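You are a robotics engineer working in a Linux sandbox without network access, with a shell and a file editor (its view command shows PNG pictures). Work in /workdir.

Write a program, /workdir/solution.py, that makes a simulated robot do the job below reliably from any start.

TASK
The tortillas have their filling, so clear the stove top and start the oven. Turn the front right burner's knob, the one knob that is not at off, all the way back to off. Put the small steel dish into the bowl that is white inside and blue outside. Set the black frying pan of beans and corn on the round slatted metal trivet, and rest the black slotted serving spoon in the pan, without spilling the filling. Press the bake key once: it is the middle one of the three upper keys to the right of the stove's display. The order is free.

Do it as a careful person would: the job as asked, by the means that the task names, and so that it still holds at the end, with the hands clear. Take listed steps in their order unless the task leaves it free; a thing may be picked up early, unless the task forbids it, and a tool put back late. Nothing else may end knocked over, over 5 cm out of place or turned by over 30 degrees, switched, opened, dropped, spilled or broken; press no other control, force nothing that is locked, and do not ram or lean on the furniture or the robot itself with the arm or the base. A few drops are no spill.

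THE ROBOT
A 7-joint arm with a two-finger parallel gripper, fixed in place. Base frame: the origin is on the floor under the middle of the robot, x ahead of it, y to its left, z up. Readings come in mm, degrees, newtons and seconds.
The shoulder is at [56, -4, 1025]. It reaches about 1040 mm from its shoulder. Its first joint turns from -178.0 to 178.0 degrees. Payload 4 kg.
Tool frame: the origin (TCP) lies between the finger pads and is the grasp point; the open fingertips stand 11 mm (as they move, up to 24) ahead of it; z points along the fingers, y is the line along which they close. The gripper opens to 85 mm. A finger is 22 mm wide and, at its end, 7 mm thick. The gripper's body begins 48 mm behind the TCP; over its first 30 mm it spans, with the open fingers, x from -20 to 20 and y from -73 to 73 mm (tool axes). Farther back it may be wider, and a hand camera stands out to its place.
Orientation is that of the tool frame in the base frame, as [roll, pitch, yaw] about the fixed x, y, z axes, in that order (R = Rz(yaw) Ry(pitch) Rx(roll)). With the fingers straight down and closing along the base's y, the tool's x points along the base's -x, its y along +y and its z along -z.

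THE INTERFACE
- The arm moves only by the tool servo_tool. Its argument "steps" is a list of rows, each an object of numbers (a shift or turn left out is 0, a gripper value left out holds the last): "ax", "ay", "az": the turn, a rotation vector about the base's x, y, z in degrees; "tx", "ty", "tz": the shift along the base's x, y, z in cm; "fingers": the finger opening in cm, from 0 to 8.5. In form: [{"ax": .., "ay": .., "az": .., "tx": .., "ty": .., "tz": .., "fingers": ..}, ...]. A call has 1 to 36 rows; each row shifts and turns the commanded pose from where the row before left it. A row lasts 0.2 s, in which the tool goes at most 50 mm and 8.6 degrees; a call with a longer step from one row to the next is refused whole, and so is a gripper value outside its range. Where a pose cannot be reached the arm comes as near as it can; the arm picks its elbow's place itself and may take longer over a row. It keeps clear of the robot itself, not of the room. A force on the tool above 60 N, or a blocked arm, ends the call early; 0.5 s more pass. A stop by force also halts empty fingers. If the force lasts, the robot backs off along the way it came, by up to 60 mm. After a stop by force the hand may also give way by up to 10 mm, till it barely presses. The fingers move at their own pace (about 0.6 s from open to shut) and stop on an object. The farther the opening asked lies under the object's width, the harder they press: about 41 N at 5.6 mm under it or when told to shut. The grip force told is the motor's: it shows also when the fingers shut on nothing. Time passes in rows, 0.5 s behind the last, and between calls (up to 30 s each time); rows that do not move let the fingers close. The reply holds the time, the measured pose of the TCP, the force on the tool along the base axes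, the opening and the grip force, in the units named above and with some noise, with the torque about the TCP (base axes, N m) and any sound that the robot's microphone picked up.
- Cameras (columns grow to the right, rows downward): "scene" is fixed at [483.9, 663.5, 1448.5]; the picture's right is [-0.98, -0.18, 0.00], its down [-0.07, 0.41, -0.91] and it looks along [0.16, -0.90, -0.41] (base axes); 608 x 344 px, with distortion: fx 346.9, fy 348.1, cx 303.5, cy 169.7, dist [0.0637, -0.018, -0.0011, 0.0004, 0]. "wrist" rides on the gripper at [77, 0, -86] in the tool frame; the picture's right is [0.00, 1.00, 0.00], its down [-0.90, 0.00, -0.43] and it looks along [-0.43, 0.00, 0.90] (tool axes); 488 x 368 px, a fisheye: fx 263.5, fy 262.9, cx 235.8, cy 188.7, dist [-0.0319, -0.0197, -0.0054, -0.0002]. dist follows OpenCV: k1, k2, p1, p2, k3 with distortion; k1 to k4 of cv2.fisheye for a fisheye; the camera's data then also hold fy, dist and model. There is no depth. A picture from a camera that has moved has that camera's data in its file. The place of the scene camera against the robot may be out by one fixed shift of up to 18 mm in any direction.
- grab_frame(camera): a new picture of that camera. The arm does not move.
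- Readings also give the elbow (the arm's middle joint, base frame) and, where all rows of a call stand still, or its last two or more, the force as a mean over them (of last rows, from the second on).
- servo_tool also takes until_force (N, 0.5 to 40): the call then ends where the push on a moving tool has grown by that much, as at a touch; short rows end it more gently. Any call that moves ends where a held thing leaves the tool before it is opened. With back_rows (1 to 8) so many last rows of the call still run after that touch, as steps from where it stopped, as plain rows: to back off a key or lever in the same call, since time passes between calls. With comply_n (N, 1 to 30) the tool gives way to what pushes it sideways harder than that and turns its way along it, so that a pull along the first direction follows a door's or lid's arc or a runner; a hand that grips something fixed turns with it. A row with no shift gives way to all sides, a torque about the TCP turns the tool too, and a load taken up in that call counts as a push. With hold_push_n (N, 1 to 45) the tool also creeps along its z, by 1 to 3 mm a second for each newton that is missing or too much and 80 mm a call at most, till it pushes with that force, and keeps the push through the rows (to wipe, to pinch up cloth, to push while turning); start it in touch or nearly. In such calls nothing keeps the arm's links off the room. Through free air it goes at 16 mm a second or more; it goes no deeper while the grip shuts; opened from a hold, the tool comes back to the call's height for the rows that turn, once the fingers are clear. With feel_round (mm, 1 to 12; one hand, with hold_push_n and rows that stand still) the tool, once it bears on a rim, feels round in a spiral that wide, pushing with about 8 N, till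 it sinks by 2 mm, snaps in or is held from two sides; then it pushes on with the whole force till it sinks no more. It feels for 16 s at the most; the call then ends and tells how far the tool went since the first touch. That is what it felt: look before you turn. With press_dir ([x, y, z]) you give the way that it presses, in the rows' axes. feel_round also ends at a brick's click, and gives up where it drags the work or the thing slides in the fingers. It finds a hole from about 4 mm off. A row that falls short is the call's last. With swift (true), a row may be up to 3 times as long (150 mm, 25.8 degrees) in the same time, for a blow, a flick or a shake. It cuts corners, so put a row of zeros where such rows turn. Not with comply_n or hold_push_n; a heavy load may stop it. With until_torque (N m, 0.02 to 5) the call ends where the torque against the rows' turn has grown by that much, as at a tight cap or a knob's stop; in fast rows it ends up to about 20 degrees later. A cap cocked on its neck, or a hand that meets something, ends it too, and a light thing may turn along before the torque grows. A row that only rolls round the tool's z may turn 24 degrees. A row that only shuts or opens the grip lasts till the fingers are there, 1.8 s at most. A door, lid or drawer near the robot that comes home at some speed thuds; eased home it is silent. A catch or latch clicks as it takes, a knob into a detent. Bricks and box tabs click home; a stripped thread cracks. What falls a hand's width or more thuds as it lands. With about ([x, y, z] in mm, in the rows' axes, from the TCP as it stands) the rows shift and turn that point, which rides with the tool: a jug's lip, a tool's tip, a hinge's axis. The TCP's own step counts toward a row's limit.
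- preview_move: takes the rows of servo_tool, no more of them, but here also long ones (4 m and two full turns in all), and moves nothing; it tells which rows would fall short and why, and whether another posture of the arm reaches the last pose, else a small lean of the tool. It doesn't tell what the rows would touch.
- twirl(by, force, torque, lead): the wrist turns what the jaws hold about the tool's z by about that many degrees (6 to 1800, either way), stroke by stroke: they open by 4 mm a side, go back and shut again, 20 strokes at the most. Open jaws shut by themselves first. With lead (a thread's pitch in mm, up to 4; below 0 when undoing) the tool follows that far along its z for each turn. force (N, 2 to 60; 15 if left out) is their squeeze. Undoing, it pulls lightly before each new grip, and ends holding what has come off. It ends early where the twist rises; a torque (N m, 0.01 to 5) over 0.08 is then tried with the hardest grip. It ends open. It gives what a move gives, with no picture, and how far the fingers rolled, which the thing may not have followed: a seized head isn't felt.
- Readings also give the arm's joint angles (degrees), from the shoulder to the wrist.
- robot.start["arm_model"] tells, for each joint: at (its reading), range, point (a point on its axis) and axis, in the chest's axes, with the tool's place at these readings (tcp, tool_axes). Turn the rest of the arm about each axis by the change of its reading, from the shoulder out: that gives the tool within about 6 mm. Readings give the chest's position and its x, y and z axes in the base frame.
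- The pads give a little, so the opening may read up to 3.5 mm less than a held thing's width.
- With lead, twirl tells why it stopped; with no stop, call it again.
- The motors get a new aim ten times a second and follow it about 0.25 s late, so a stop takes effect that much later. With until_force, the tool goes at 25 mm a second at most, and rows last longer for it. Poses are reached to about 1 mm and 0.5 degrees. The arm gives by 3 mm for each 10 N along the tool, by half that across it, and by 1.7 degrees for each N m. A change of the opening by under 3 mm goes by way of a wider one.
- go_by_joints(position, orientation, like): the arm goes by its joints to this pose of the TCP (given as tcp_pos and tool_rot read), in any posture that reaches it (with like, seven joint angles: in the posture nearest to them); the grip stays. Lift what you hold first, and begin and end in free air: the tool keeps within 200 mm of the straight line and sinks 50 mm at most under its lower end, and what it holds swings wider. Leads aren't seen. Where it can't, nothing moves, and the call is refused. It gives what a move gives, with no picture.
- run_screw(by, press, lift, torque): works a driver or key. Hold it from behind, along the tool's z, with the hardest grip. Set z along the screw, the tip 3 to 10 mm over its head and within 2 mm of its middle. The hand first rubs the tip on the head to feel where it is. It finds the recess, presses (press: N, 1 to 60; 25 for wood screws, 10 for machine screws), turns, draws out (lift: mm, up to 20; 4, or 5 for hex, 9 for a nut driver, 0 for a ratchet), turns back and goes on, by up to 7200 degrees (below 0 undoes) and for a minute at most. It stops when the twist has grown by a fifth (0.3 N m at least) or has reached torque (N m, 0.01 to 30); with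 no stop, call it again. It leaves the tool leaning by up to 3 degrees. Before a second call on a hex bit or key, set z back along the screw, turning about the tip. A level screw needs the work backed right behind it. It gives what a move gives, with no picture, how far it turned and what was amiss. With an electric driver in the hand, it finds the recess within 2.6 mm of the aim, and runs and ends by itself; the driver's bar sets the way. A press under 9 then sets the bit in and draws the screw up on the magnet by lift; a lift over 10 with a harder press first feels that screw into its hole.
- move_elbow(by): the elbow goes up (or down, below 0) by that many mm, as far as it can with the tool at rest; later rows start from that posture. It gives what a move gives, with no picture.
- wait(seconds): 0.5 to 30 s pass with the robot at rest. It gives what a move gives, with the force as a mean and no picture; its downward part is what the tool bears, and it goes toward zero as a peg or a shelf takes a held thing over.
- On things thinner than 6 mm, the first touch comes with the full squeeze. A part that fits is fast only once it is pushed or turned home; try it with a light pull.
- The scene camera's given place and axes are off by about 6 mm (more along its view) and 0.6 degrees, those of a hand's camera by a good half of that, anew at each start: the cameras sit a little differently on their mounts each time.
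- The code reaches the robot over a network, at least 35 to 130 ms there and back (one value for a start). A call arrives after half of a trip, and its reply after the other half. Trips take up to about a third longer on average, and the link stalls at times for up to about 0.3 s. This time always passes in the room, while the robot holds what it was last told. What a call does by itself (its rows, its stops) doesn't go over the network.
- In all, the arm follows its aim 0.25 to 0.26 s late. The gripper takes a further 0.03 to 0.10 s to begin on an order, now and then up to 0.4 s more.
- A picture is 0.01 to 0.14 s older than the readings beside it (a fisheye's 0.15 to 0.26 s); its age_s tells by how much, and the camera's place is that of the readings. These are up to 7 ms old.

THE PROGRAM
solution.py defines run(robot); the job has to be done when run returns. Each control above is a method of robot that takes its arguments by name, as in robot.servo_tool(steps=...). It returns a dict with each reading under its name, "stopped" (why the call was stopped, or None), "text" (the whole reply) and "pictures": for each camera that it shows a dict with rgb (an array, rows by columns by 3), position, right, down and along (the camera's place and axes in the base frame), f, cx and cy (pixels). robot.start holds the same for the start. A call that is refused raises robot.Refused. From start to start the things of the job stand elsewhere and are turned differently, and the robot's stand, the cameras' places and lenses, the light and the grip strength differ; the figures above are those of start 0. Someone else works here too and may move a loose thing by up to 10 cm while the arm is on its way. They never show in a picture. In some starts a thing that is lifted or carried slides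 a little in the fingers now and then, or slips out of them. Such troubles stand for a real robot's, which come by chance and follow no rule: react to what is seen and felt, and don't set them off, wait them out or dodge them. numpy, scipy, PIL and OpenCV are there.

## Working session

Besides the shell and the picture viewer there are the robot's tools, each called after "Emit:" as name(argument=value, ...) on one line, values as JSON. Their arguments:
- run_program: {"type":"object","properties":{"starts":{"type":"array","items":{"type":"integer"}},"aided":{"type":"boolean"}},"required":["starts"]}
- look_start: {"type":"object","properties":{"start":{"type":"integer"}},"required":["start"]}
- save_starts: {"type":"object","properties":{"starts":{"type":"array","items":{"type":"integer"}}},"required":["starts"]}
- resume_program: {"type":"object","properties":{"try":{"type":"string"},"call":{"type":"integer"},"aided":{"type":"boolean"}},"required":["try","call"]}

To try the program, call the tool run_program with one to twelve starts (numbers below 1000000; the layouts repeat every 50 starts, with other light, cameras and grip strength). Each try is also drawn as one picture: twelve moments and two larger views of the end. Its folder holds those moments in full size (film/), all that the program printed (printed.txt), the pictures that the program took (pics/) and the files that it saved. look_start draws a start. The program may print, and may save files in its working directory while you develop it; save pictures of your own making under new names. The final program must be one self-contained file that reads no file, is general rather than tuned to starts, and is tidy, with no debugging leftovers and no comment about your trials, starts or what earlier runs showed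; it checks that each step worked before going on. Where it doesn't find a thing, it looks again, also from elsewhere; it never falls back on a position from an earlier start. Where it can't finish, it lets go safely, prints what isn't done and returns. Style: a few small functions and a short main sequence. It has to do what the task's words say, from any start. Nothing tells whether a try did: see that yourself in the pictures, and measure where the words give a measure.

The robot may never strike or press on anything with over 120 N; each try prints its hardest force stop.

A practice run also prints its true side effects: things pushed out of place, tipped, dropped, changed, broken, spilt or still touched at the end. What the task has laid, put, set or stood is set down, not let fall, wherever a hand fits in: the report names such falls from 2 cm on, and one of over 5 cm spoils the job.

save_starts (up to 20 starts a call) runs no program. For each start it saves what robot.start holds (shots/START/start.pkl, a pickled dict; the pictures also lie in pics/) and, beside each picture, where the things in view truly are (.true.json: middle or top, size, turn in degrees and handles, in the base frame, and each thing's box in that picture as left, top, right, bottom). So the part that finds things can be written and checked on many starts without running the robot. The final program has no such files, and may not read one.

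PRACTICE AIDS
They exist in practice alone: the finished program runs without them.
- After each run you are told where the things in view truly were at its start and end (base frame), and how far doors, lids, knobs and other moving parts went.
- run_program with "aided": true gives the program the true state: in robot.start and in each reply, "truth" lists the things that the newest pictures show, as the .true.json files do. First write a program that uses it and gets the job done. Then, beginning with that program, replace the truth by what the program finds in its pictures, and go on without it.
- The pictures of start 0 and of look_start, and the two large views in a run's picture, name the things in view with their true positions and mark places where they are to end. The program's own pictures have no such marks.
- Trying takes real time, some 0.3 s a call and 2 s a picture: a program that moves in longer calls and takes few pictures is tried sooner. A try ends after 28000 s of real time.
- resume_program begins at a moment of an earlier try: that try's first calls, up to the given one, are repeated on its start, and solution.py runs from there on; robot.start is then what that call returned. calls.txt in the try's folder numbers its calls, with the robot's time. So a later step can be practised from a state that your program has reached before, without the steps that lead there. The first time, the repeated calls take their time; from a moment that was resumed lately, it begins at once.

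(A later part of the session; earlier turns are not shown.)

```bash
cd /workdir; cat src/b_vision.py; cat src/d_dev.py
```

```text
# ---------------------------------------------------------------- seeing

class View:
    """A picture with its camera, placed in the working frame."""

    def __init__(self, data, frame):
        self.data = data
        self.position = apply(frame, data["position"])
        self.axes = np.array([data["right"], data["down"], data["along"]]) @ frame[:3, :3].T
        red, green, blue = np.log(cv2.GaussianBlur(data["rgb"].astype(np.float32), (0, 0), 0.7) + 12).transpose(2, 0, 1)
        self.white = np.minimum(np.minimum(red, green), blue)
        self.light = np.maximum(np.maximum(red, green), blue)
        self.blue = blue - np.maximum(red, green)
        self.hidden = np.zeros(red.shape, np.uint8)

    def project(self, points):
        """The columns and rows of points; NaN beyond the rim of the lens."""
        x, y, z = np.moveaxis(((points - self.position) @ self.axes.T).astype(np.float32), -1, 0)
        off_axis = np.hypot(x, y) + 1e-6
        angle, k = np.arctan2(off_axis, z), self.data["dist"]
        if self.data["model"] == "fisheye":
            radius = angle * np.polyval([k[3], k[2], k[1], k[0], 1], angle ** 2)
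        else:
            radius = np.tan(angle) * np.polyval([k[4], k[1], k[0], 1], np.tan(angle) ** 2)
        scale = np.where(angle < 1.03, radius / off_axis, np.nan)
        return self.data["cx"] + self.data["f"] * x * scale, self.data["cy"] + self.data["fy"] * y * scale

    def sample(self, image, points):
        """An image's values where the points appear; NaN where they are out of sight."""
        columns, rows = np.nan_to_num(self.project(points), nan=-9)
        return map_coordinates(np.where(self.hidden, np.nan, image), [rows, columns], order=1, cval=np.nan)

    def hide(self, points):
        """Leave out the part of the picture that a thing with these points covers."""
        pixels = np.transpose(self.project(points))
        pixels = pixels[np.isfinite(pixels[:, 0])].round().astype(np.int32)
        if len(pixels) > 2:
            cv2.fillConvexPoly(self.hidden, cv2.convexHull(pixels), 1)


def edge(corners, normal, spacing):
    """Points along a line, each with the direction in which the picture brightens."""
    lines = [np.linspace(a, b, int(np.linalg.norm(np.subtract(b, a)) / spacing) + 2) for a, b in zip(corners, corners[1:])]
    return np.array([[point, normal] for point in np.vstack(lines)], float)


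def rim(radius, z, count):
    """The edge of a dark disc."""
    return np.stack([ring(radius, z, count), ring(1, 0, count)], 1)


def mirrored(edges):
    return np.vstack([edges, edges * [1, -1, 1]])


def outline(profile, spacing):
    """The edge of a dark thing that lies along x, from its (x, half width, z) profile."""
    return mirrored(np.vstack([edge([a, b], unit(np.cross(Z, np.subtract(b, a))), spacing)[1:]
                               for a, b in zip(profile, profile[1:])]))


def stripe(middle, along, across, count):
    """Both edges of a dark line, from half its length and half its width."""
    return np.array([[point + side, unit(side)] for point in np.linspace(middle - along, middle + along, count)
                     for side in (across, -across)])


def placed(places, points):
    """A model's points for each of several places (x, y, z, azimuth)."""
    ahead, left = heading(places[:, None, 3]), heading(places[:, None, 3] + 90)
    return places[:, None, :3] + points[:, :1] * ahead + points[:, 1:2] * left + points[:, 2:] * Z


def grid(centre, spans, steps):
    counts = np.round(np.divide(spans, np.maximum(steps, 1e-9)))
    ranges = [middle + step * np.arange(-count, count + 1) for middle, step, count in zip(centre, steps, counts)]
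    return np.stack(np.meshgrid(*ranges), -1).reshape(-1, len(ranges))


class Pattern:
    """The edges by which a thing is known: they show as a rise of about contrast within gap to each side."""

    def __init__(self, edges, gap, contrast, channel="white", either_way=False):
        self.edges, self.gap, self.contrast = np.vstack(edges), gap, contrast
        self.channel, self.either_way = channel, either_way

    def clarity(self, view, places, gap=0.0):
        """How clearly the edges show at each place, up to 1. Those out of sight count as half missing."""
        image, scores = getattr(view, self.channel), []
        points, across = self.edges[:, 0], max(gap, self.gap) * self.edges[:, 1]
        for some in np.array_split(places, len(places) // 4000 + 1):
            rise = view.sample(image, placed(some, points + across)) - view.sample(image, placed(some, points - across))
            rise = np.tanh((np.abs(rise) if self.either_way else rise) / self.contrast)
            scores.append(2 * np.nansum(rise, 1) / (len(points) + np.isfinite(rise).sum(1)))
        return np.concatenate(scores)

    def fit(self, view, places, steps):
        """Refine the best few of the places, from the given steps down. Gives the best place and its clarity."""
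        steps, found = np.array(steps, float), [(np.zeros(4), -1.0)]
        coarse = max(*steps[:3], self.gap)
        scores = self.clarity(view, places, coarse)
        for _ in range(min(4, len(places))):
            place = places[scores.argmax()]
            scores[np.all(np.abs(places - place) <= 3 * steps, axis=1)] = -1
            for part in 0.5 ** np.arange(1, 4 + np.log2(coarse / self.gap)):
                nearby = grid(place, 2 * part * steps, part * steps)
                rated = self.clarity(view, nearby, part * coarse)
                place = nearby[rated.argmax()]
            found.append((place, rated.max()))
        return max(found, key=lambda choice: choice[1])


# ---------------------------------------------------------------- what the things look like

KNOB = np.array([0.0, 0.0, 838.0])           # where the knob's bar rises from its disc
KNOB_UP, KNOB_OUT = unit([0.13, 0, 0.99]), unit([-0.99, 0, 0.13])
KEY = np.array([588.0, 190.0, 1144.0])
KEY_AXIS = unit([0.98, 0, -0.21])
KEY_UP = np.cross(KEY_AXIS, Y)

# Vessels are (radius, height) profiles, handles are rows of balls (x, y, z, radius).
DISH_R, DISH_H = 42.0, 23.0
DISH = [(0, 0), (26, 0), (35, 10), (DISH_R, DISH_H)]
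BOWL_R, BOWL_H = 72.0, 67.0
BOWL = [(0, 8), (27, 8), (44, 19), (57, 34), (66, 51), (BOWL_R, BOWL_H)]
TRIVET_R, TRIVET_H = 90.0, 18.0
TRIVET_Z = COUNTER_Z + TRIVET_H
PAN_R, PAN_H = 156.0, 49.5
PAN = [(0, 15), (115, 15), (140, 25), (PAN_R, PAN_H)]
HANDLE = np.array([[168, 0, 50, 10], [183, 0, 62, 10], [208, 0, 74, 12], [233, 0, 81, 13], [258, 0, 87, 14],
                   [283, 0, 92, 15], [308, 0, 96, 16], [328, 0, 98, 16], [345, 0, 99, 14]], float)
SPOON = np.array([[-155, 0, -7, 12], [-130, 0, -3, 13], [-105, 0, 0, 13], [-70, 0, 6, 12], [-40, 0, 10, 8],
                  [-10, 0, 13, 7], [20, 0, 14, 7], [50, 0, 12, 7], [85, 0, -2, 14], [120, -25, -3, 16],
                  [120, 25, -3, 16], [155, 0, -3, 17]], float)
SPOON_HEAD_X, SPOON_AXIS_Z = 117.0, 15.0
BURNER = np.array([180.0, 53.0, GRATE_Z])

STOVE = Pattern([edge([[-122, -135, 910], [-122, -800, 910]], X, 25),           # the counter's front
                 edge([[-115, -129, 908], [500, -129, 908]], -Y, 30),           # its end at the stove
                 edge([[60, 299, 959], [470, 299, 959]], -Y, 30),               # the baking sheet
                 edge([[13, 350, 968], [13, 570, 968]], -X, 25),
                 edge([[330, -58, 924], [490, -58, 924]], -Y, 30),              # the right grate
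                 edge([[330, 170, 935], [490, 170, 935]], Y, 30)], 2.5, 0.5)
STOVE_WITH_PAN = Pattern([STOVE.edges[::2], rim(PAN_R, PAN_H, 24) + [BURNER, 0 * Z]], 5, 0.5)
DISPLAY = Pattern([edge([middle - half, middle + half], normal, 3) for middle, half, normal in (    # from the bake key
    (67.5 * Y + 15 * KEY_UP, 26 * Y, KEY_UP), (67.5 * Y - 11 * KEY_UP, 26 * Y, -KEY_UP),
    (39 * Y + 2 * KEY_UP, 11 * KEY_UP, -Y), (96 * Y + 2 * KEY_UP, 11 * KEY_UP, Y))], 1, 0.8)
POINTER = stripe(23 * KNOB_OUT + 11.5 * KNOB_UP, 5.5 * KNOB_UP, 1.2 * Y, 12)
BAR = stripe(20 * KNOB_OUT - 15 * KNOB_UP, 7 * KNOB_UP, 6.3 * Y, 10) * [[1], [-1]]
KNOB_PANEL = Pattern([POINTER + [77.2 * Y, 0 * Y],                              # the next knob and two seams
                      stripe(-13 * KNOB_OUT + 41 * KNOB_UP, 16 * Y, 1.4 * KNOB_UP, 9),
                      stripe(-13 * KNOB_OUT - 30.5 * KNOB_UP - 48 * Y, 12 * Y, 2.5 * KNOB_UP, 7)], 1.2, 0.2)
DISH_DISC = Pattern([rim(DISH_R, DISH_H, 48)], 3, 0.15)
DISH_RIM = Pattern([rim(DISH_R, DISH_H, 72)], 1.5, 0.15, either_way=True)
BOWL_OUTSIDE = Pattern([np.roll(rim(BOWL_R + 1, BOWL_H, 72), 16, 0)[:33]], 1.5, 0.15, "blue")
TRIVET_RIM = Pattern([rim(TRIVET_R, TRIVET_H - 6, 48)], 2, 0.5)
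PAN_RIM = Pattern([rim(PAN_R, PAN_H - 2.5, 48)], 4, 0.8)
PAN_GRIP = Pattern([outline([[200, 13, 67], [258, 14.5, 84], [310, 16, 94], [345, 15, 95], [357, 5, 95]], 8)], 4, 0.8)
WHOLE_PAN = Pattern([rim(PAN_R, PAN_H - 2.5, 72), PAN_GRIP.edges], 2, 0.8)
GRIP_FROM_SIDE = Pattern([edge([[195, 0, 77], [210, 0, 84], [240, 0, 93], [280, 0, 100], [320, 0, 104]], Z, 10),
                          edge([[195, 0, 59], [230, 0, 69], [270, 0, 76], [320, 0, 82]], -Z, 10),
                          edge([[193, 0, 62], [193, 0, 72]], -X, 1)], 2.5, 0.4, "light")
SPOON_HEAD = Pattern([rim(42, 1, 24)], 8, 0.5)
SPOON_OUTLINE = np.array([                                                      # from the middle of its head
    [-292, 3, -11], [-285, 11, -11], [-250, 13, -8], [-215, 12.5, -4], [-175, 10, 2], [-162, 6.5, 5], [-75, 6, 9],
    [-54, 9, 3], [-35, 26, 1], [-15, 36.5, 1], [8, 40, 1], [30, 35, 1], [45, 22, 2], [53, 2, 2]])
WHOLE_SPOONS = {roll: Pattern([apply(turn(X, roll), outline(SPOON_OUTLINE, 15))], 2, 0.5)
                for roll in (0, 180, 159, -159)}                                # face up, or on its back
SPOON_TAIL = Pattern([outline(SPOON_OUTLINE[:4] + 250 * X, 6)], 3, 0.3)


def fingertips(opening):
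    """The outline of the finger pads as the wrist camera sees them, in the tool frame."""
    half, tip = opening / 2, tip_reach(opening) - 1
    return Pattern([mirrored(edge([[7.7, half, tip], [-13.3, half, tip], [-13.3, half, tip - 30]], -Y, 2.5)),
                    mirrored(edge([[8.7, half + 1, tip], [8.7, half + 5.5, tip]], unit([1, 0, 1]), 0.6)),
                    mirrored(edge([[8.7, half + 6.5, tip - 1], [8.7, half + 6.5, tip - 5]], Y, 2))], 0.5, 0.5)


# ---------------------------------------------------------------- spotting things in a picture

def worktop(near, reach, step, radius=0.0):
    """Places on the stove top and the counter that have room for a thing of that radius."""
    places = grid([*near[:2], 0, 0], [reach, reach, 0, 0], [step, step, 0, 0])
    x, y = places[:, :2].T
    places[:, 2] = np.where(y > -122, STOVE_Z, COUNTER_Z)
    free = (np.hypot(x - near[0], y - near[1]) < reach) & (x > np.where(y > -122, 12, -122)) & (y < 620)
    for box in FURNITURE[(FURNITURE[:, 4] < 950) & (FURNITURE[:, 5] > 950 - 10 * (radius > 0))]:
        free &= (x < box[0] - radius) | (x > box[1] + radius) | (y < box[2] - radius) | (y > box[3] + radius)
    return places[free]


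def turned(places, step):
    return (places[:, None] + np.outer(np.arange(-180, 180, step), [0, 0, 0, 1])).reshape(-1, 4)


def pose_if_clear(place, score, least):
    return standing(place[:3], place[3]) if score > least else None


def light_inside(view, places, radius, z):
    """Those places where nothing within the ring is much darker than what is round it."""
    inside = view.sample(view.white, placed(places, np.vstack([ring(part * radius, z, 8) for part in (0.3, 0.6, 0.8)])))
    outside = view.sample(view.white, placed(places, ring(1.4 * radius, z, 12)))
    dark = inside < np.sort(np.nan_to_num(outside), 1)[:, -4:-3] - 1
    return places[(dark.sum(1) < 2) & (np.isfinite(inside).sum(1) > 10)]


def spot_stove(view):
    """From anywhere before it; only roughly."""
    steps = [20, 20, 0, 3]
    return pose_if_clear(*STOVE_WITH_PAN.fit(view, grid([400, 0, 0, 0], [300, 450, 0, 90], steps), steps), 0.4)


def measure_stove(view):
    steps = [5, 5, 0, 1]
    return pose_if_clear(*STOVE.fit(view, grid([0, 0, 0, 0], [40, 40, 0, 6], steps), steps), 0.45)


def measure_fingers(view, opening):
    """How far the fingertips seem to be from their place in the tool frame, and how clearly they show."""
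    steps = [2, 2, 2, 0]
    place, score = fingertips(opening).fit(view, grid([0, 0, 0, 0], [12, 12, 12, 0], steps), steps)
    return np.append(place[:3], score)


def spot_dish(view, near, reach):
    places = light_inside(view, worktop(near, reach, 5, 25), DISH_R, DISH_H)
    place, score = DISH_DISC.fit(view, places, [5, 5, 0, 0])
    steps = [1, 1, 0, 0]
    return pose_if_clear(DISH_RIM.fit(view, grid(place, [9, 9, 0, 0], steps), steps)[0], score, 0.5)


def spot_bowl(view, near, reach):
    """Goes by the blue outside under the near half of its rim."""
    places = light_inside(view, worktop(near, reach, 4, 50), BOWL_R, BOWL_H)
    places[:, 3] = azimuth_of((view.position - places[:, :3]).T)
    return pose_if_clear(*BOWL_OUTSIDE.fit(view, places, [4, 4, 0, 0]), 0.4)


def spot_trivet(view, near, reach):
    return pose_if_clear(*TRIVET_RIM.fit(view, worktop(near, reach, 6, 60), [6, 6, 0, 0]), 0.5)


def spot_spoon(view, near, reach):
    places, steps = worktop(near, reach + 120, 6, 10) + [0, 0, SPOON_AXIS_Z, 0], [6, 6, 0, 2]
    heads = places[np.argsort(-SPOON_HEAD.clarity(view, places))[:150]]
    rough = grid(WHOLE_SPOONS[0].fit(view, turned(heads, 2), steps)[0], [30, 30, 0, 4], steps)
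    fits = {roll: pattern.fit(view, rough, steps) for roll, pattern in WHOLE_SPOONS.items()}
    roll = max(fits, key=lambda roll: fits[roll][1] + 0.03 * (roll == 0))
    pose = pose_if_clear(*fits[roll], 0.5)
    return None if pose is None else pose @ shift(-SPOON_HEAD_X * X) @ turn(X, roll)


def spot_pan(view, near, reach):
    places = worktop(near, reach, 10)
    places[:, 2] = np.where(places[:, 1] > -70, GRATE_Z, TRIVET_Z)
    place, _ = PAN_RIM.fit(view, places, [10, 10, 0, 0])
    place, grip = PAN_GRIP.fit(view, turned(place[None], 1), [0, 0, 0, 1])
    place, score = WHOLE_PAN.fit(view, place[None], [3, 3, 6, 1])
    place[2] = min(GRATE_Z, TRIVET_Z, COUNTER_Z, key=lambda level: abs(level - place[2]))
    return pose_if_clear(place, min(score, grip), 0.35)


def spot_grip(view, pan):
    """Where the pan is, by its handle seen from the side."""
    steps = [4, 4, 0, 0]
    places = grid([*pan[:3, 3], azimuth_of(pan[:3, 0])], [100, 100, 0, 0], steps)
    return pose_if_clear(*GRIP_FROM_SIDE.fit(view, places, steps), 0)


def watch_trivet(view, trivet):
    """Where a distant camera sees the trivet."""
    pixel, steps = np.linalg.norm(view.position - trivet[:3, 3]) / view.data["f"], [8, 8, 0, 0]
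    places = grid([*trivet[:3, 3], 0], [140, 140, 0, 0], steps)
    return pose_if_clear(*Pattern([TRIVET_RIM.edges], pixel, 0.5).fit(view, places, steps), 0.55)


def spot_key(view):
    steps = [3, 3, 0, 0]
    return pose_if_clear(*DISPLAY.fit(view, grid([*KEY, 0], [25, 25, 0, 0], steps), steps), 0.6)


def best_turn(view, edges, places, angles):
    """At which of the angles and places the edges on the knob show best, and how clearly."""
    scores = np.array([Pattern([apply(turn(KNOB_OUT, angle), edges)], 1.2, 0.4).clarity(view, places) for angle in angles])
    angle, place = np.unravel_index(scores.argmax(), scores.shape)
    return angles[angle], places[place], scores.max()


def spot_knob(view):
    """The knob's place and how far it is turned from off, or None."""
    steps = [1, 1, 0, 0]
    place, panel = KNOB_PANEL.fit(view, grid([*KNOB, 0], [14, 14, 0, 0], steps), steps)
    angle, place, score = best_turn(view, POINTER, place[None], np.arange(-10, 190))
    if angle < 45:
        places = grid(place, [0, 2.4, 0, 0], [0, 0.3, 0, 0])
        angle, place, score = best_turn(view, np.vstack([POINTER, BAR]), places, angle + np.arange(-15, 15, 0.5))
    return (place[:3], angle) if min(panel, score) > 0.2 else None


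def shows_dish(view, bowl):
    """Whether a grey ring lies in the white bowl."""
    wall, floor = (view.sample(view.white, bowl[:3, 3] + ring(radius, z)) for radius, z in ((64, 50), (36, 28)))
    return np.nanmedian(wall) - np.nanpercentile(floor, 30) > 0.18


def shows_spoon(view, spoon):
    """Whether the end of the spoon's handle is about where that pose has it."""
    steps = [6, 6, 0, 3]
    places = grid([*apply(spoon, SPOON[1, 0] * X), azimuth_of(spoon[:3, 0])], [48, 48, 0, 18], steps)
    return SPOON_TAIL.fit(view, places, steps)[1] > 0.6


# ---- development only: logging and picture store
import pickle as _pk, sys as _sys
np.set_printoptions(suppress=True, precision=1, linewidth=200)
_LOG=open('log.txt','w'); _PICS=[]; _TRUTH={}; _NEW={}; _R=[]
def _log(*a): print(*a,file=_LOG,flush=True)
def _where():
    f=_sys._getframe(2); n=[]
    while f and f.f_code.co_name not in('run','_run0','attempt'):
        if not f.f_code.co_name.startswith(('_','<')): n.append(f'{f.f_code.co_name}:{f.f_lineno}')
        f=f.f_back
    return '<'.join(n[:7])
def _P(r):
    p=shift(r['tcp_pos']); p[:3,:3]=Rotation.from_euler('xyz',r['tool_rot'],degrees=True).as_matrix(); return p
def _c(t): return np.array(t.get('centre',t.get('top')),float)
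class _Rob:
    def __init__(s,r): s._r=r; s.start=r.start; s.Refused=r.Refused; s.n=0; s.arm=None; s._t(r.start); _R.append(s)
    def _t(s,r):
        if r.get('pictures'): _NEW.clear()
        for t in r.get('truth') or []:
            o=_TRUTH.get(t['name'])
            if o and s.arm and np.linalg.norm(_c(o)-_c(t))>6 and s.arm.taken_from is None and not any(k in _where() for k in('carry_pan','twist_pan')):
                B=np.linalg.inv(s.arm.to_base); _log('## MOVED',t['name'],apply(B,_c(o)),apply(B,_c(t)),o.get('yaw'),t.get('yaw'),t.get('tilt'),'call',s.n)
            _TRUTH[t['name']]=_NEW[t['name']]=t
    def __getattr__(s,name):
        def call(**k):
            s.n+=1
            try: r=getattr(s._r,name)(**k)
            except s.Refused as e: _log(s.n,name,'REFUSED',e,{a:np.round(b).tolist() for a,b in k.items() if a!='steps'},_where()); raise
            s._t(r); A=s.arm; B=A.to_base
            if name=='grab_frame':
                _PICS.append(dict(n=s.n,where=_where(),cam=k['camera'],data=r['pictures'][k['camera']],to_base=B.copy(),tcp=A.pose,w=A.opening,truth=dict(_NEW) if r.get('truth') else None,known=dict(_TRUTH),err=A.camera_error.copy(),held=A.held,things={a:b[::3] for a,b in A.things.items()},seen=dict(A.seen)))
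                _log(s.n,'PIC',len(_PICS)-1,k['camera'],np.array(r['tcp_pos'])-A.reading['tcp_pos'] if 'tcp_pos' in r else '',_where())
            elif 'tcp_pos' in r:
                known={'stopped','text','clock','tcp_pos','tool_rot','force','moment','gripper_width','grasp_force','joint angles','elbow',"joints allow a turn about the tool's z of",'chest position','chest axes','truth','pictures','mean force','stops so far'}
                _log(s.n,name[:5],'t%.0f'%r['clock'],apply(np.linalg.inv(B),r['tcp_pos']),'e',*[v.round(0).astype(int) for v in difference(A.aim,np.linalg.inv(B)@_P(r))] if name=='wait' else '','F',np.array(r['force'])@B[:3,:3],'M',np.round(np.array(r['moment'])@B[:3,:3],2).tolist(),'w',r['gripper_width'],r['grasp_force'],'q',np.round(r['joint angles']).astype(int),(r['stopped'] or '')[:70],{a:b for a,b in r.items() if a not in known and not a.startswith('stopped in')} or '',_where())
            return r
        return call
def _tinit(s,*a): Exception.__init__(s,*a); _log('## TROUBLE',*a,'call',_R[0].n,_where())
Trouble.__init__=_tinit
_init0=Arm.__init__
def _init(s,robot): robot.arm=s; _init0(s,robot)
Arm.__init__=_init
_NAMES=dict(spot_dish='small steel dish',spot_bowl='leftover bowl',spot_trivet='trivet',watch_trivet='trivet',spot_spoon='black slotted spoon',spot_pan='frying pan',spot_grip='frying pan',spot_key='bake key',spot_stove='front right burner knob',measure_stove='front right burner knob')
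def _err(fn,place):
    t=_TRUTH.get(_NAMES.get(fn))
    if not t: return ''
    B=_R[0].arm.to_base; c=apply(np.linalg.inv(B),_c(t)); a0=azimuth_of(B[:3,0]); az=place[3]
    if 'stove' in fn: az=round(azimuth_of(-np.array(t['axis']))/45)*45-a0
    if fn=='spot_spoon': az=azimuth_of(c-apply(np.linalg.inv(B),t['handles'][0])); c=c+117*heading(az)
    if t['name']=='frying pan': a=t['yaw']-a0; c=apply(standing(c,a),[-98,0,-53]); az=a-5.5
    return 'err %.1f %.1f %.1f'%(*(place[:2]-c[:2]),wrap(place[3]-az))
_pic0=pose_if_clear
def pose_if_clear(place,score,least):
    fn=_sys._getframe(1).f_code.co_name
    _log('#S',fn,'pic',len(_PICS)-1,'%.2f'%score,'ok' if score>least else 'NO',*['%.1f'%v for v in place],_err(fn,place)); return _pic0(place,score,least)
def _wrap(fn):
    f0=globals()[fn]
    def _f(*a):
        r=f0(*a); _log('#S',fn,'pic',len(_PICS)-1,r,*([_TRUTH.get('front right burner knob',{}).get('now')] if 'knob' in fn else [])); return r
    globals()[fn]=_f
for _n in('spot_knob','shows_dish','shows_spoon','measure_fingers'): _wrap(_n)
_run0=run
def run(robot):
    try: _run0(_Rob(robot))
    finally: _pk.dump(_PICS,open('pics.pkl','wb'))
```

```bash
cd /workdir; python3 rep.py 032 -s | head -80; cat lg.sh; ls runs | tail -12
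```

```text
032s413 TROUBLE a move was stopped: stopped in row 4: the held thing left the tool; the commanded pose is now the measured one call 120 move:404<pick:900<p
032s413 TROUBLE a move was stopped: stopped in row 8: the held thing left the tool; the commanded pose is now the measured one call 137 move:404<pick:900<p
032s413 MOVED black slotted spoon [ 131.8 -488.7  930. ] [  88.3 -541.5  930. ] -115.0 -115.0 0 call 151
032s413 TROUBLE the fingers missed the spoon call 153 pick:898<pick_spoon:1074<spoon_into_pan:1094
032s413 MOVED black slotted spoon [  88.3 -541.5  930. ] [  84.2 -527.3  931. ] -115.0 -123.0 7 call 175
032s413 TROUBLE a move was stopped: stopped in row 8: the held thing left the tool; the commanded pose is now the measured one call 176 move:404<pick:900<p
032s413 TROUBLE the fingers are empty call 197 check_grip:913<pick:901<pick_spoon:1074<spoon_into_pan:1094
032s413 TROUBLE a move was stopped: the held thing left the tool; the commanded pose is now the measured one call 198 go_by_joints:373<travel:361<begin:378
032s415 MOVED small steel dish [  40.9 -643.   941. ] [  38.9 -640.   935. ] 47.0 42.0 1 call 101
032s425 TROUBLE the pan has been moved call 158 check_same_place:816<check_unmoved:827<twist_pan:1183<pan_onto_trivet:1257
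032s435 MOVED small steel dish [ 134.7 -799.   941. ] [ 136.2 -794.8  935. ] -168.0 -164.0 1 call 99
032s435 TROUBLE the pan has been moved call 152 check_same_place:816<check_unmoved:827<twist_pan:1183<pan_onto_trivet:1257
032s436 TROUBLE a move was stopped: stopped in row 8: the held thing left the tool; the commanded pose is now the measured one call 123 move:404<pick:900<p
spot_stove n 10 true scores [53.  58.4 65. ] rej 0 mean [-3.2 -0.3 -0.4] sd [7.9 5.2 0.7] max [12.5 10.9  2. ] | false []
spot_pan n 137 true scores [24. 56. 78.] rej 2 mean [0.1 0.8 0. ] sd [2.2 1.4 0.3] max [8.1 6.4 0.8] | false [('032s425.33', 0.36), ('032s435.33', 0.36), ('032s425.36', 0.34)]
measure_stove n 10 true scores [55.  61.3 77. ] rej 0 mean [ 0.  -1.   0.1] sd [2.4 1.1 0.2] max [6.2 3.4 0.4] | false []
spot_bowl n 51 true scores [44.  50.8 69. ] rej 0 mean [ 0.9 -1.   0. ] sd [1.  1.3 0. ] max [3.2 4.  0. ] | false [('032s423.13', 0.15)]
shows_dish 20 of 30
spot_dish n 33 true scores [40.  46.8 71. ] rej 5 mean [-1.   0.6  0. ] sd [1.5 1.1 0. ] max [4.1 3.3 0. ] | false []
spot_spoon n 47 true scores [57. 73. 84.] rej 0 mean [ 0.1 -0.2  0.3] sd [1.9 2.9 0.6] max [ 6.3 13.3  3.4] | false [('032s415.27', 0.42), ('032s413.41', 0.34), ('032s413.61', 0.33)]
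shows_spoon 19 of 19
spot_trivet n 26 true scores [63.  67.5 83. ] rej 0 mean [0.4 0.6 0. ] sd [1.  0.9 0. ] max [2.5 3.3 0. ] | false []
watch_trivet n 80 true scores [19.  29.4 44.5] rej 37 mean [-0.7  5.7  0. ] sd [18.7 12.4  0. ] max [24.8 28.1  0. ] | false [('032s400.38', 0.39), ('032s437.38', 0.39), ('032s437.39', 0.39)]
spot_grip n 10 true scores [80.  82.7 86.5] rej 0 mean [-1.6  0.3  0.1] sd [3.7 1.4 0.3] max [8.  3.2 0.6] | false []
spot_key n 10 true scores [74.  81.2 88.5] rej 0 mean [-0.8 -1.   0. ] sd [1.6 1.2 0. ] max [3.3 3.  0. ] | false []
knob -5 5 11 [-0.   0.5 -0.8  0.7]; knob 5 60 9 [ 0.4  0.3 -0.1  1.1]; unseen ['032s400', '032s409', '032s413', '032s415', '032s423', '032s425', '032s432', '032s435', '032s436', '032s437']
#!/bin/bash
# lg.sh RUNDIR from to
awk -v a=$2 -v b=$3 '{ if ($1+0>0) n=$1+0; if (n>=a && n<=b) print }' runs/$1/log.txt | sed -E 's/q \[[^]]*\]//; s/servo:[0-9]+<//; s/go_by_joints:[0-9]+<//; s/view:[0-9]+<picture:[0-9]+<//; s/:[0-9]+//g; s/ +/ /g; s/\[ /[/g; s/ M \[[^]]*\]//; s/the commanded pose is.*one//' | cut -c1-${4:-150}
031_start330
031_start333
032_start400
032_start409
032_start413
032_start415
032_start423
032_start425
032_start432
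032_start435
032_start436
032_start437
```

```bash
cd /workdir; cat pix.py | head -80; grep -h "#S spot_pan" runs/03[2]_*/log.txt runs/027_*/log.txt | awk '{print $5}' | sort -n | head -30 | tr '\n' ' '; echo; ./lg.sh 032_start425 150 175 220
```

```text
"""labelled pictures from the runs"""
import pickle,glob,numpy as np,cv2
def pics(*runs):
    for r in runs:
        for d in sorted(glob.glob(f'/workdir/runs/{r}*')):
            try: P=pickle.load(open(d+'/pics.pkl','rb'))
            except Exception: continue
            for i,p in enumerate(P): p['id']=f"{d.split('/')[-1].replace('_start','s')}.{i}"; yield p
def toK(p,x): B=np.linalg.inv(p['to_base']); return B[:3,:3]@np.array(x,float)+B[:3,3]
def sheet(ims,c,f='/tmp/a.png'):
    ims=list(ims)
    while len(ims)%c: ims.append(ims[0]*0)
    cv2.imwrite(f,np.vstack([np.hstack(ims[i:i+c]) for i in range(0,len(ims),c)])[...,::-1])
def lab(im,t): im=np.ascontiguousarray(im); cv2.putText(im,t,(3,11),0,0.38,(255,0,0)); return im
import os,offline
np.set_printoptions(suppress=True,precision=1,linewidth=200)
G=offline.load('a_core','b_vision')
def cal(p):
    v=G['View'](p['data'],np.linalg.inv(p['to_base']@p['tcp']))
    pl,sc=G['fingertips'](p['w']).fit(v,G['grid']([0,0,0,0],[10,10,12,0],[2,2,2,0]),[2,2,2,0])
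    return -pl[:3],sc
def labelled(*runs):
    """pictures with p['view'] (calibrated, hand hidden) in the true kitchen frame"""
    import data
    C=pickle.load(open('/workdir/cal.pkl','rb')) if os.path.exists('/workdir/cal.pkl') else {}
    by={}
    for p in pics(*runs): by.setdefault(p['id'].split('.')[0],[]).append(p)
    for r,L in by.items():
        s=int(r.split('s')[1])
        if s not in C:
            E=[cal(p) for p in L if p['cam']=='wrist' and p['w']>45 and any(k in p['where'] for k in('find_key','find_bowl','calibrate'))][:8]
            C[s]=np.median([e for e,sc in E if sc>.55],0); pickle.dump(C,open('/workdir/cal.pkl','wb'))
        K=G['standing'](*data.Kframe(s))
        for p in L:
            p['tcp']=np.linalg.inv(K)@p['to_base']@p['tcp']; p['to_base']=K; p['s']=s; p['cal']=C[s]
            yield p
def view(p,g=None):
    g=g or G
    v=g['View'](p['data'],np.linalg.inv(p['to_base']))
    if p['cam']=='wrist':
        v.position+=p['tcp'][:3,:3]@p['cal']
        for q in g['surfaces'](np.vstack([g['finger_balls'](p['w']),p.get('held',np.zeros((0,4)))])): v.hide(g['apply'](p['tcp'],q))
    return v
def ortho(v,o,ex,ey,w,h,s,step=0,gam=.7):
    u,t=np.meshgrid((np.arange(w)-(w-1)/2)*s,(np.arange(h)-(h-1)/2)*s)
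    c,r=np.nan_to_num(v.project(np.asarray(o,float)+u[...,None]*np.asarray(ex,float)+t[...,None]*np.asarray(ey,float)),nan=-9)
    im=cv2.remap(v.data['rgb'],c.astype(np.float32),r.astype(np.float32),cv2.INTER_CUBIC); im=(255*(im/255.)**gam).astype(np.uint8)
    if step:
        for k in range(-60,61):
            a=int(round(k*step/s+(w-1)/2)); b=int(round(k*step/s+(h-1)/2))
            if k%2==0: cv2.putText(im,str(k*step),(a-10,h-4),0,0.3,(255,0,0)); cv2.putText(im,str(k*step),(2,b+3),0,0.3,(255,0,0))
            for j in range(-60,61): cv2.circle(im,(a,int(round(j*step/s+(h-1)/2))),1,(0,255,0) if k and j else (255,0,0),-1)
    return im
def overlay(v,pts=(),S=1,col=(255,0,0),im=None,mask=True):
    if im is None:
        im=v.data['rgb'].copy()
        if mask: im[v.hidden>0]=im[v.hidden>0]//2+np.array([0,60,0],np.uint8)
        im=cv2.resize(im,None,fx=S,fy=S,interpolation=cv2.INTER_CUBIC)
    if len(pts):
      for q in np.transpose(v.project(np.asarray(pts,float))):
        if np.isfinite(q[0]): cv2.circle(im,tuple(np.round((q+.5)*S-.5).astype(int)),1,col,-1)
    return im
def shots():
    import data
    from scipy.spatial.transform import Rotation
    for s in range(40):
        st=data.start(s); K=G['standing'](*data.Kframe(s)); T=G['shift'](st['tcp_pos']); T[:3,:3]=Rotation.from_euler('xyz',st['tool_rot'],degrees=True).as_matrix()
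        p=dict(id=f'shot{s}',s=s,cam='wrist',data=st['pictures']['wrist'],to_base=K,tcp=np.linalg.inv(K)@T,w=st['gripper_width'],truth=data.truth(s),known=data.truth(s),where='start',cal=np.zeros(3),scene=st['pictures']['scene'])
        yield p
def devview(p,g=None):
    """the view as the program had it (new runs)"""
    g=g or G
    v=g['View'](p['data'],np.linalg.inv(p['to_base']))
    if p['cam']=='wrist':
        v.position+=p['tcp'][:3,:3]@p['err']
        for q in g['surfaces'](np.vstack([g['finger_balls'](p['w']),p['held']])): v.hide(g['apply'](p['tcp'],q))
    return v
0.14 0.15 0.16 0.18 0.22 0.24 0.24 0.29 0.30 0.32 0.34 0.36 0.36 0.37 0.38 0.38 0.40 0.41 0.41 0.41 0.44 0.44 0.44 0.48 0.49 0.50 0.50 0.52 0.55 0.56 
150 go_by t302 [-6.8 -339.3 1229.7] e F [0.1 0.3 -0.2] w 29.5 0.2 travel<begin<face<find<pan_onto_trivet
151 PIC 31 wrist sighting<find<pan_onto_trivet
#S spot_trivet pic 31 0.68 ok -11.6 -211.9 915.0 0.0 err 0.2 0.9 0.0
152 go_by t306 [-55. -192.1 1139.8] e F [-0.7 0.2 0.5] w 29.5 0.1 travel<begin<face<find<pan_onto_trivet
153 PIC 32 wrist sighting<find<pan_onto_trivet
#S spot_trivet pic 32 0.79 ok -13.1 -212.3 915.0 0.0 err -1.3 0.5 0.0
154 servo t320 [-54.8 -192.4 1139.8] e F [-0.2 -0.1 0.6] w 65.5 0.1 grip<twist_pan<pan_onto_trivet
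155 go_by t323 [24. -213.6 1154.2] e F [0.2 0.2 -0.5] w 65.5 0.1 travel<twist_pan<pan_onto_trivet
156 go_by t326 [106. -214.6 1145.6] e F [1.2 -0.5 0.2] w 65.0 0.1 travel<twist_pan<pan_onto_trivet
157 go_by t328 [157.3 -200.1 1129.8] e F [1.1 -0.8 0.5] w 65.5 0.1 travel<twist_pan<pan_onto_trivet
158 PIC 33 wrist sighting<check_unmoved<twist_pan<pan_onto_trivet
#S spot_pan pic 33 0.36 ok 168.4 42.2 946.0 -92.3 err -13.2 -12.2 2.9
## TROUBLE the pan has been moved call 158 check_same_place<check_unmoved<twist_pan<pan_onto_trivet
159 go_by t332 [164.9 -107.9 1173.3] e F [-0.1 0.4 1. ] w 65.5 0.0 travel<begin<face<find<pan_is_on_trivet<pan_onto_trivet
160 go_by t334 [152.2 -14.7 1218.7] e F [0.1 -0.6 0.2] w 65.5 0.0 travel<begin<face<find<pan_is_on_trivet<pan_onto_trivet
161 go_by t336 [131.4 44.9 1250.7] e F [-1. -0.3 0.3] w 65.5 0.0 travel<begin<face<find<pan_is_on_trivet<pan_onto_trivet
162 PIC 34 wrist sighting<find<pan_is_on_trivet<pan_onto_trivet
#S spot_pan pic 34 0.79 ok 178.8 54.0 946.0 -95.0 err -2.8 -0.4 0.1
163 go_by t340 [34.3 -130.4 1191.7] e F [0.3 0. -1.1] w 65.5 0.1 travel<begin<face<find<pan_onto_trivet
164 go_by t342 [-56.5 -192.5 1140.3] e F [0. 0. -0.1] w 65.5 0.0 travel<begin<face<find<pan_onto_trivet
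165 PIC 35 wrist sighting<find<pan_onto_trivet
#S spot_trivet pic 35 0.86 ok -12.9 -212.7 915.0 0.0 err -1.1 0.1 0.0
166 servo t354 [-56. -192.3 1140.2] e F [-0. 0.1 0.7] w 65.5 0.0 grip<twist_pan<pan_onto_trivet
167 go_by t358 [23. -213.3 1154.4] e F [0.4 -0.6 0. ] w 65.5 0.1 travel<twist_pan<pan_onto_trivet
168 go_by t360 [105.4 -213.8 1146.9] e F [0.6 0. 0.7] w 65.5 0.1 travel<twist_pan<pan_onto_trivet
169 go_by t362 [156.6 -199.8 1130. ] e F [0.3 -0.9 0.2] w 65.5 0.1 travel<twist_pan<pan_onto_trivet
170 PIC 36 wrist sighting<check_unmoved<twist_pan<pan_onto_trivet
#S spot_pan pic 36 0.34 NO 167.8 37.1 946.0 -92.1 err -13.8 -17.2 3.0
171 servo t367 [155.9 -198.8 1040.6] e F [-0.6 -0.1 -0.4] w 65.3 0.1 move<pinch<twist_pan<pan_onto_trivet
172 servo t368 [156.6 -199. 1041.1] e F [0.4 0.7 1.5] w 29.6 22.9 grip<pinch<twist_pan<pan_onto_trivet
173 servo t371 [222.8 -198. 1041. ] e F [-3.1 1. 1.8] w 29.6 23.1 move<twist_pan<pan_onto_trivet
174 servo t372 [222.7 -198. 1041. ] e F [0.2 -0.7 0.3] w 65.5 0.1 grip<twist_pan<pan_onto_trivet
175 servo t373 [222.1 -198.7 1129.8] e F [0.2 -0.2 -0.3] w 65.5 0.1 move<twist_pan<pan_onto_trivet
```

```bash
cd /workdir; ./lg.sh 032_start413 104 225 170 | grep -v "^[0-9]* go_by" 
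```

```text
106 PIC 23 wrist sighting<find<spoon_is_in_pan<spoon_into_pan
#S spot_pan pic 23 0.78 ok 180.6 53.4 946.0 -95.3 err -3.7 1.7 0.5
108 PIC 24 wrist sighting<find<spoon_into_pan
#S spot_spoon pic 24 0.87 ok 52.6 -560.2 930.0 -145.3 err -0.2 1.0 0.4
110 PIC 25 wrist sighting<find<spoon_into_pan
#S spot_spoon pic 25 0.86 ok 52.1 -560.2 930.0 -145.2 err -0.7 1.0 0.4
111 servo t217 [101.8 -422.1 1173.1] e F [0.2 0.5 -0.7] w 40.0 0.0 grip<pick<pick_spoon<spoon_into_pan
115 servo t232 [129.2 -446.4 1056.4] e F [-0.4 0.1 -0.2] w 40.0 0.1 move<pick<pick_spoon<spoon_into_pan
116 servo t236 [142.4 -465.8 1002.4] e F [-0.5 -0.6 1.4] w 40.0 0.1 move<pick<pick_spoon<spoon_into_pan
117 PIC 26 wrist sighting<check_unmoved<pick<pick_spoon<spoon_into_pan
#S spot_spoon pic 26 0.59 ok 54.3 -563.8 930.0 -144.9 err 1.5 -2.6 0.8
118 servo t242 [154.7 -480.3 959.1] e F [0.4 0.1 -0.2] w 40.0 0.0 move<pinch<pick<pick_spoon<spoon_into_pan
119 servo t243 [154.7 -480.3 959.2] e F [0.4 -0.1 0.5] w 16.0 28.2 grip<pinch<pick<pick_spoon<spoon_into_pan
120 servo t244 [152.2 -484.2 983.8] e F [-0.4 0.2 0.3] w 0.0 23.3 stopped in row 4: the held thing left the tool; the commanded pose is move<pick<pick_spoon<spoon_into_pa
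## TROUBLE a move was stopped: stopped in row 4: the held thing left the tool;  call 120 move<pick<pick_spoon<spoon_into_pan
124 PIC 27 wrist sighting<find<spoon_is_in_pan<spoon_into_pan
#S spot_pan pic 27 0.79 ok 183.3 55.1 946.0 -95.5 err -0.9 3.5 0.3
127 PIC 28 wrist sighting<find<spoon_into_pan
#S spot_spoon pic 28 0.85 ok 33.7 -535.7 930.0 -149.9 err -0.3 -1.2 0.9
128 servo t261 [101.7 -421.4 1173.5] e F [-0.1 0.7 0. ] w 40.1 0.1 grip<pick<pick_spoon<spoon_into_pan
132 servo t276 [118.7 -428. 1057.6] e F [0.2 0.8 0.2] w 40.1 0.0 move<pick<pick_spoon<spoon_into_pan
133 servo t278 [129.4 -450.1 1001.6] e F [0.4 -0.6 0. ] w 40.1 0.1 move<pick<pick_spoon<spoon_into_pan
134 PIC 29 wrist sighting<check_unmoved<pick<pick_spoon<spoon_into_pan
#S spot_spoon pic 29 0.65 ok 32.8 -547.8 930.0 -147.4 err -1.1 -13.3 3.4
135 servo t283 [140.8 -466.1 954.4] e F [0.9 0.1 -0.1] w 40.1 0.2 move<pinch<pick<pick_spoon<spoon_into_pan
136 servo t284 [140.9 -466.3 955. ] e F [0.4 -0.2 1. ] w 15.7 27.7 grip<pinch<pick<pick_spoon<spoon_into_pan
137 servo t287 [142.1 -466.1 1056.1] e F [0.2 -0.5 0.2] w 0.0 22.5 stopped in row 8: the held thing left the tool; the commanded pose is move<pick<pick_spoon<spoon_into_p
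## TROUBLE a move was stopped: stopped in row 8: the held thing left the tool;  call 137 move<pick<pick_spoon<spoon_into_pan
141 PIC 30 wrist sighting<find<spoon_is_in_pan<spoon_into_pan
#S spot_pan pic 30 0.79 ok 180.7 53.2 946.0 -95.3 err -3.6 1.5 0.5
143 PIC 31 wrist sighting<find<spoon_into_pan
#S spot_spoon pic 31 0.85 ok 20.3 -527.9 930.0 -159.8 err -1.1 -0.5 0.8
144 servo t303 [88.4 -405.3 1173.4] e F [-0.3 -0.4 0. ] w 40.0 0.0 grip<pick<pick_spoon<spoon_into_pan
148 servo t318 [122.4 -438.2 1054.1] e F [0.8 -0.4 -0.6] w 40.0 0.1 move<pick<pick_spoon<spoon_into_pan
149 servo t322 [131.1 -459.9 1001.9] e F [-0.1 -0.4 0.1] w 40.0 0.0 move<pick<pick_spoon<spoon_into_pan
150 PIC 32 wrist sighting<check_unmoved<pick<pick_spoon<spoon_into_pan
#S spot_spoon pic 32 0.57 ok 21.9 -528.1 930.0 -160.4 err 0.5 -0.6 0.2
## MOVED black slotted spoon [131.8 -488.7 930. ] [88.3 -541.5 930. ] -115.0 -115.0 0 call 151
151 servo t327 [139.5 -479.8 956.1] e F [-0.3 0.3 0.9] w 40.0 0.1 move<pinch<pick<pick_spoon<spoon_into_pan
152 servo t328 [139.5 -479.8 956.3] e F [0. 0.1 0.1] w 0.0 23.1 grip<pinch<pick<pick_spoon<spoon_into_pan
153 servo t330 [139.3 -479.8 956.2] e F [-0.1 0.1 -0.2] w 39.8 0.1 grip<pick<pick_spoon<spoon_into_pan
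## TROUBLE the fingers missed the spoon call 153 pick<pick_spoon<spoon_into_pan
154 servo t331 [129.6 -459.6 1088.9] e F [0.9 0.8 -0.1] w 39.8 0.2 move<withdraw
158 PIC 33 wrist sighting<find<spoon_is_in_pan<spoon_into_pan
#S spot_pan pic 33 0.78 ok 181.4 53.7 946.0 -95.4 err -2.8 2.0 0.4
160 PIC 34 wrist sighting<find<spoon_into_pan
#S spot_spoon pic 34 0.85 ok -21.8 -579.3 930.0 -160.0 err -0.1 1.9 0.2
162 PIC 35 wrist sighting<find<spoon_into_pan
#S spot_spoon pic 35 0.86 ok -23.2 -580.9 930.0 -159.9 err -1.5 0.3 0.2
163 servo t353 [48.6 -463.1 1173.2] e F [0.5 -0.2 0.7] w 39.8 0.0 grip<pick<pick_spoon<spoon_into_pan
168 servo t370 [153.1 -466.6 1040.9] e F [-0.4 0.3 1.7] w 39.8 0.0 move<pick<pick_spoon<spoon_into_pan
169 servo t373 [181.4 -481.1 987.2] e F [0.1 0.4 0.1] w 39.8 0.1 move<pick<pick_spoon<spoon_into_pan
170 PIC 36 wrist sighting<check_unmoved<pick<pick_spoon<spoon_into_pan
#S spot_spoon pic 36 0.26 NO 192.3 -505.5 930.0 19.6 err 214.0 75.7 179.8
171 servo t376 [152.1 -464.1 1036.8] e F [-0.8 -0.3 -0.1] w 39.8 0.1 move<check_unmoved<pick<pick_spoon<spoon_into_pan
172 PIC 37 wrist sighting<check_unmoved<pick<pick_spoon<spoon_into_pan
#S spot_spoon pic 37 0.30 NO 189.3 -503.8 930.0 20.6 err 211.0 77.4 -179.3
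173 servo t382 [178.7 -478.8 985.9] e F [-0.4 -0.4 -1.1] w 39.8 0.0 move<check_unmoved<pick<pick_spoon<spoon_into_pan
174 servo t384 [202. -492.3 947.9] e F [-1.2 -0.3 3.4] w 39.8 0.3 move<pinch<pick<pick_spoon<spoon_into_pan
## MOVED black slotted spoon [88.3 -541.5 930. ] [84.2 -527.3 931. ] -115.0 -123.0 7 call 175
175 servo t385 [203.2 -491.8 947.4] e F [-0.2 -0.2 4.5] w 23.0 27.9 grip<pinch<pick<pick_spoon<spoon_into_pan
176 servo t388 [204.2 -493.7 1047.6] e F [0.2 -0.9 -0.7] w 0.0 22.7 stopped in row 8: the held thing left the tool; the commanded pose is move<pick<pick_spoon<spoon_into_
## TROUBLE a move was stopped: stopped in row 8: the held thing left the tool;  call 176 move<pick<pick_spoon<spoon_into_pan
181 PIC 38 wrist sighting<find<spoon_is_in_pan<spoon_into_pan
#S spot_pan pic 38 0.79 ok 180.7 53.9 946.0 -95.3 err -3.5 2.2 0.5
184 PIC 39 wrist sighting<find<spoon_into_pan
#S spot_spoon pic 39 0.84 ok -34.4 -532.7 930.0 -175.9 err -5.4 -0.2 0.5
185 servo t406 [46.9 -464.2 1173.6] e F [-0.8 -0.1 -0.1] w 39.9 0.1 grip<pick<pick_spoon<spoon_into_pan
189 servo t419 [92.3 -510.5 1009.4] e F [-0.4 0.4 0.4] w 39.9 0.1 move<pick<pick_spoon<spoon_into_pan
190 servo t422 [136.3 -510.9 971.8] e F [0.2 0.4 -0.5] w 39.9 0.1 move<pick<pick_spoon<spoon_into_pan
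191 PIC 40 wrist sighting<check_unmoved<pick<pick_spoon<spoon_into_pan
#S spot_spoon pic 40 0.25 NO 224.8 -541.6 930.0 175.3 err 253.8 -9.1 -8.2
192 servo t426 [89. -510.7 1009.1] e F [0.9 0.3 -0.5] w 39.9 0.0 move<check_unmoved<pick<pick_spoon<spoon_into_pan
193 PIC 41 wrist sighting<check_unmoved<pick<pick_spoon<spoon_into_pan
#S spot_spoon pic 41 0.34 NO 195.1 -520.4 930.0 3.1 err 224.2 12.0 179.6
194 servo t431 [137.5 -514.1 972.4] e F [0.1 0.3 -0.4] w 39.9 0.1 move<check_unmoved<pick<pick_spoon<spoon_into_pan
195 servo t434 [174. -515.4 941. ] e F [-0.9 -0.8 3. ] w 39.9 0.1 move<pinch<pick<pick_spoon<spoon_into_pan
196 servo t435 [175.3 -514. 941. ] e F [-0.6 0.3 2.9] w 25.3 27.9 grip<pinch<pick<pick_spoon<spoon_into_pan
197 servo t437 [176.6 -515.4 1039.9] e F [0.9 -0.2 -0.7] w 0.0 22.9 move<pick<pick_spoon<spoon_into_pan
## TROUBLE the fingers are empty call 197 check_grip<pick<pick_spoon<spoon_into_pan
## TROUBLE a move was stopped: the held thing left the tool;  call 198 travel<begin<face<find<spoon_is_in_pan<spoon_into_pan
202 PIC 42 wrist sighting<find<pan_is_on_trivet<pan_onto_trivet
#S spot_pan pic 42 0.79 ok 180.0 53.0 946.0 -95.2 err -4.2 1.3 0.6
205 PIC 43 wrist sighting<find<pan_onto_trivet
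#S spot_trivet pic 43 0.63 ok 40.1 -227.5 915.0 0.0 err 0.3 3.3 0.0
208 PIC 44 wrist sighting<find<pan_onto_trivet
#S spot_trivet pic 44 0.80 ok 39.6 -228.2 915.0 0.0 err -0.3 2.6 0.0
209 PIC 45 scene view<carry_pan<pan_onto_trivet
#S watch_trivet pic 45 0.64 ok 32.8 -202.8 915.0 0.0 err -7.0 28.1 0.0
210 servo t463 [10.2 -190.8 1139.5] e F [-0. -1. -0.2] w 85.1 0.1 grip<reach_round_handle<carry_pan<pan_onto_trivet
215 servo t477 [119.7 -201.6 1033.6] e F [-0.4 0.1 0.9] w 85.1 0.0 move<reach_round_handle<carry_pan<pan_onto_trivet
216 PIC 46 wrist reach_round_handle<carry_pan<pan_onto_trivet
#S spot_grip pic 46 0.88 ok 176.2 52.5 946.0 -95.2 err -8.0 0.8 0.6
217 servo t479 [165.6 -205.6 1031.3] e F [0.2 0.9 0.1] w 85.1 0.0 move<reach_round_handle<carry_pan<pan_onto_trivet
218 servo t482 [164.2 -204.1 1031.3] e F [0.5 -3. -4.8] w 85.1 0.1 move<carry_pan<pan_onto_trivet
219 servo t484 [164.4 -202.3 1037.7] e F [0.3 -0.3 -15.6] w 85.6 0.5 move<carry_pan<pan_onto_trivet
220 servo t485 [164.6 -203.5 1067.6] e F [0.7 -0.1 -15.2] w 85.6 0.8 move<carry_pan<pan_onto_trivet
221 wait t486 [164.6 -203.6 1067.5] e [0 0 -3] [-6 1 0] F [-0.3 -0.1 -15.3] w 85.6 0.2 load<weight_borne<carry_pan<pan_onto_trivet
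222 PIC 47 scene view<carry_pan<pan_onto_trivet
#S watch_trivet pic 47 0.63 ok 32.8 -202.8 915.0 0.0 err -7.0 28.1 0.0
223 servo t488 [125.5 -247.6 1066.5] e F [0. 0.6 -15.1] w 85.6 0.3 move<carry_pan<pan_onto_trivet
224 wait t489 [125.7 -247.9 1066.8] e [-1 0 -4] [-6 1 0] F [-0.2 0.8 -15.3] w 85.6 0.6 load<weight_borne<carry_pan<pan_onto_trivet
225 PIC 48 scene view<carry_pan<pan_onto_trivet
#S watch_trivet pic 48 0.65 ok 32.8 -202.8 915.0 0.0 err -7.0 28.1 0.0
```

```bash
cd /workdir; cat x5.py; cat exp.sh; ls runs/032_start413; cat runs/032_start413/printed.txt; sed -n 116,122p runs/032_start413/calls.txt | cut -c1-200; grep -E "^(119|120|136|137) " runs/032_start413/log.txt | cut -c1-400
```

```text
def _state(name):
    t=_TRUTH.get(name); B=np.linalg.inv(_R[0].arm.to_base)
    return apply(B,_c(t)).round().tolist(), t.get('tilt'), t.get('yaw')
def _run0(robot):
    arm=Arm(robot)
    for step in (find_stove, calibrate_camera, survey_kitchen): attempt(arm, step)
    find(arm,'pan'); find(arm,'bowl')
    for i in range(5):
        for name,tn,f in(('dish','small steel dish',pick_dish),('spoon','black slotted spoon',pick_spoon)):
            try:
                try: withdraw(arm)
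                except Trouble: withdraw(arm)
                p=find(arm,name); _log('## STATE',name,i,*_state(tn))
                f(arm,p); face(arm,[130,-300,915],300); check_grip(arm); withdraw(arm)
            except Trouble as e:
                try: arm.load()
                except Exception: pass
#!/bin/bash
cd /workdir/src; cat a_core.py b_vision.py c_steps.py d_dev.py $2 ../$1 > ../solution.py
python3 -c "compile(open('/workdir/solution.py').read(),'s','exec')"
calls.txt
film
film.png
log.txt
pics
pics.pkl
printed.txt
solution.py
spoon_into_pan: a move was stopped: stopped in row 4: the held thing left the tool; the commanded pose is now the measured one
spoon_into_pan: a move was stopped: stopped in row 8: the held thing left the tool; the commanded pose is now the measured one
spoon_into_pan: the fingers missed the spoon
spoon_into_pan: a move was stopped: stopped in row 8: the held thing left the tool; the commanded pose is now the measured one
spoon_into_pan: the fingers are empty
spoon_into_pan: a move was stopped: the held thing left the tool; the commanded pose is now the measured one
All done.
116 241.7 s servo_tool
117 242.7 s servo_tool
118 244.1 s servo_tool
119 247.5 s go_by_joints
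120 249.8 s go_by_joints
121 252.1 s go_by_joints
122 252.2 s grab_frame
119 servo t243 [ 154.7 -480.3  959.2] e F [ 0.4 -0.1  0.5] M [-0.06, 0.04, 0.01] w 16.0 28.2 q [-13  53  -4  44   3  59  90]   servo:383<grip:415<pinch:879<pick:895<pick_spoon:1074<spoon_into_pan:1094
120 servo t244 [ 152.2 -484.2  983.8] e F [-0.4  0.2  0.3] M [0.02, 0.06, 0.01] w 0.0 23.3 q [-13  53  -4  40   3  64  90] stopped in row 4: the held thing left the tool; the commanded pose is   servo:383<move:398<pick:900<pick_spoon:1074<spoon_into_pan:1094
136 servo t284 [ 140.9 -466.3  955. ] e F [ 0.4 -0.2  1. ] M [0.03, -0.01, 0.01] w 15.7 27.7 q [-12  50  -3  52   4  55  84]   servo:383<grip:415<pinch:879<pick:895<pick_spoon:1074<spoon_into_pan:1094
137 servo t287 [ 142.1 -466.1 1056.1] e F [ 0.2 -0.5  0.2] M [-0.01, 0.0, 0.01] w 0.0 22.5 q [-12  49  -3  34   4  73  85] stopped in row 8: the held thing left the tool; the commanded pose is   servo:383<move:398<pick:900<pick_spoon:1074<spoon_into_pan:1094
```

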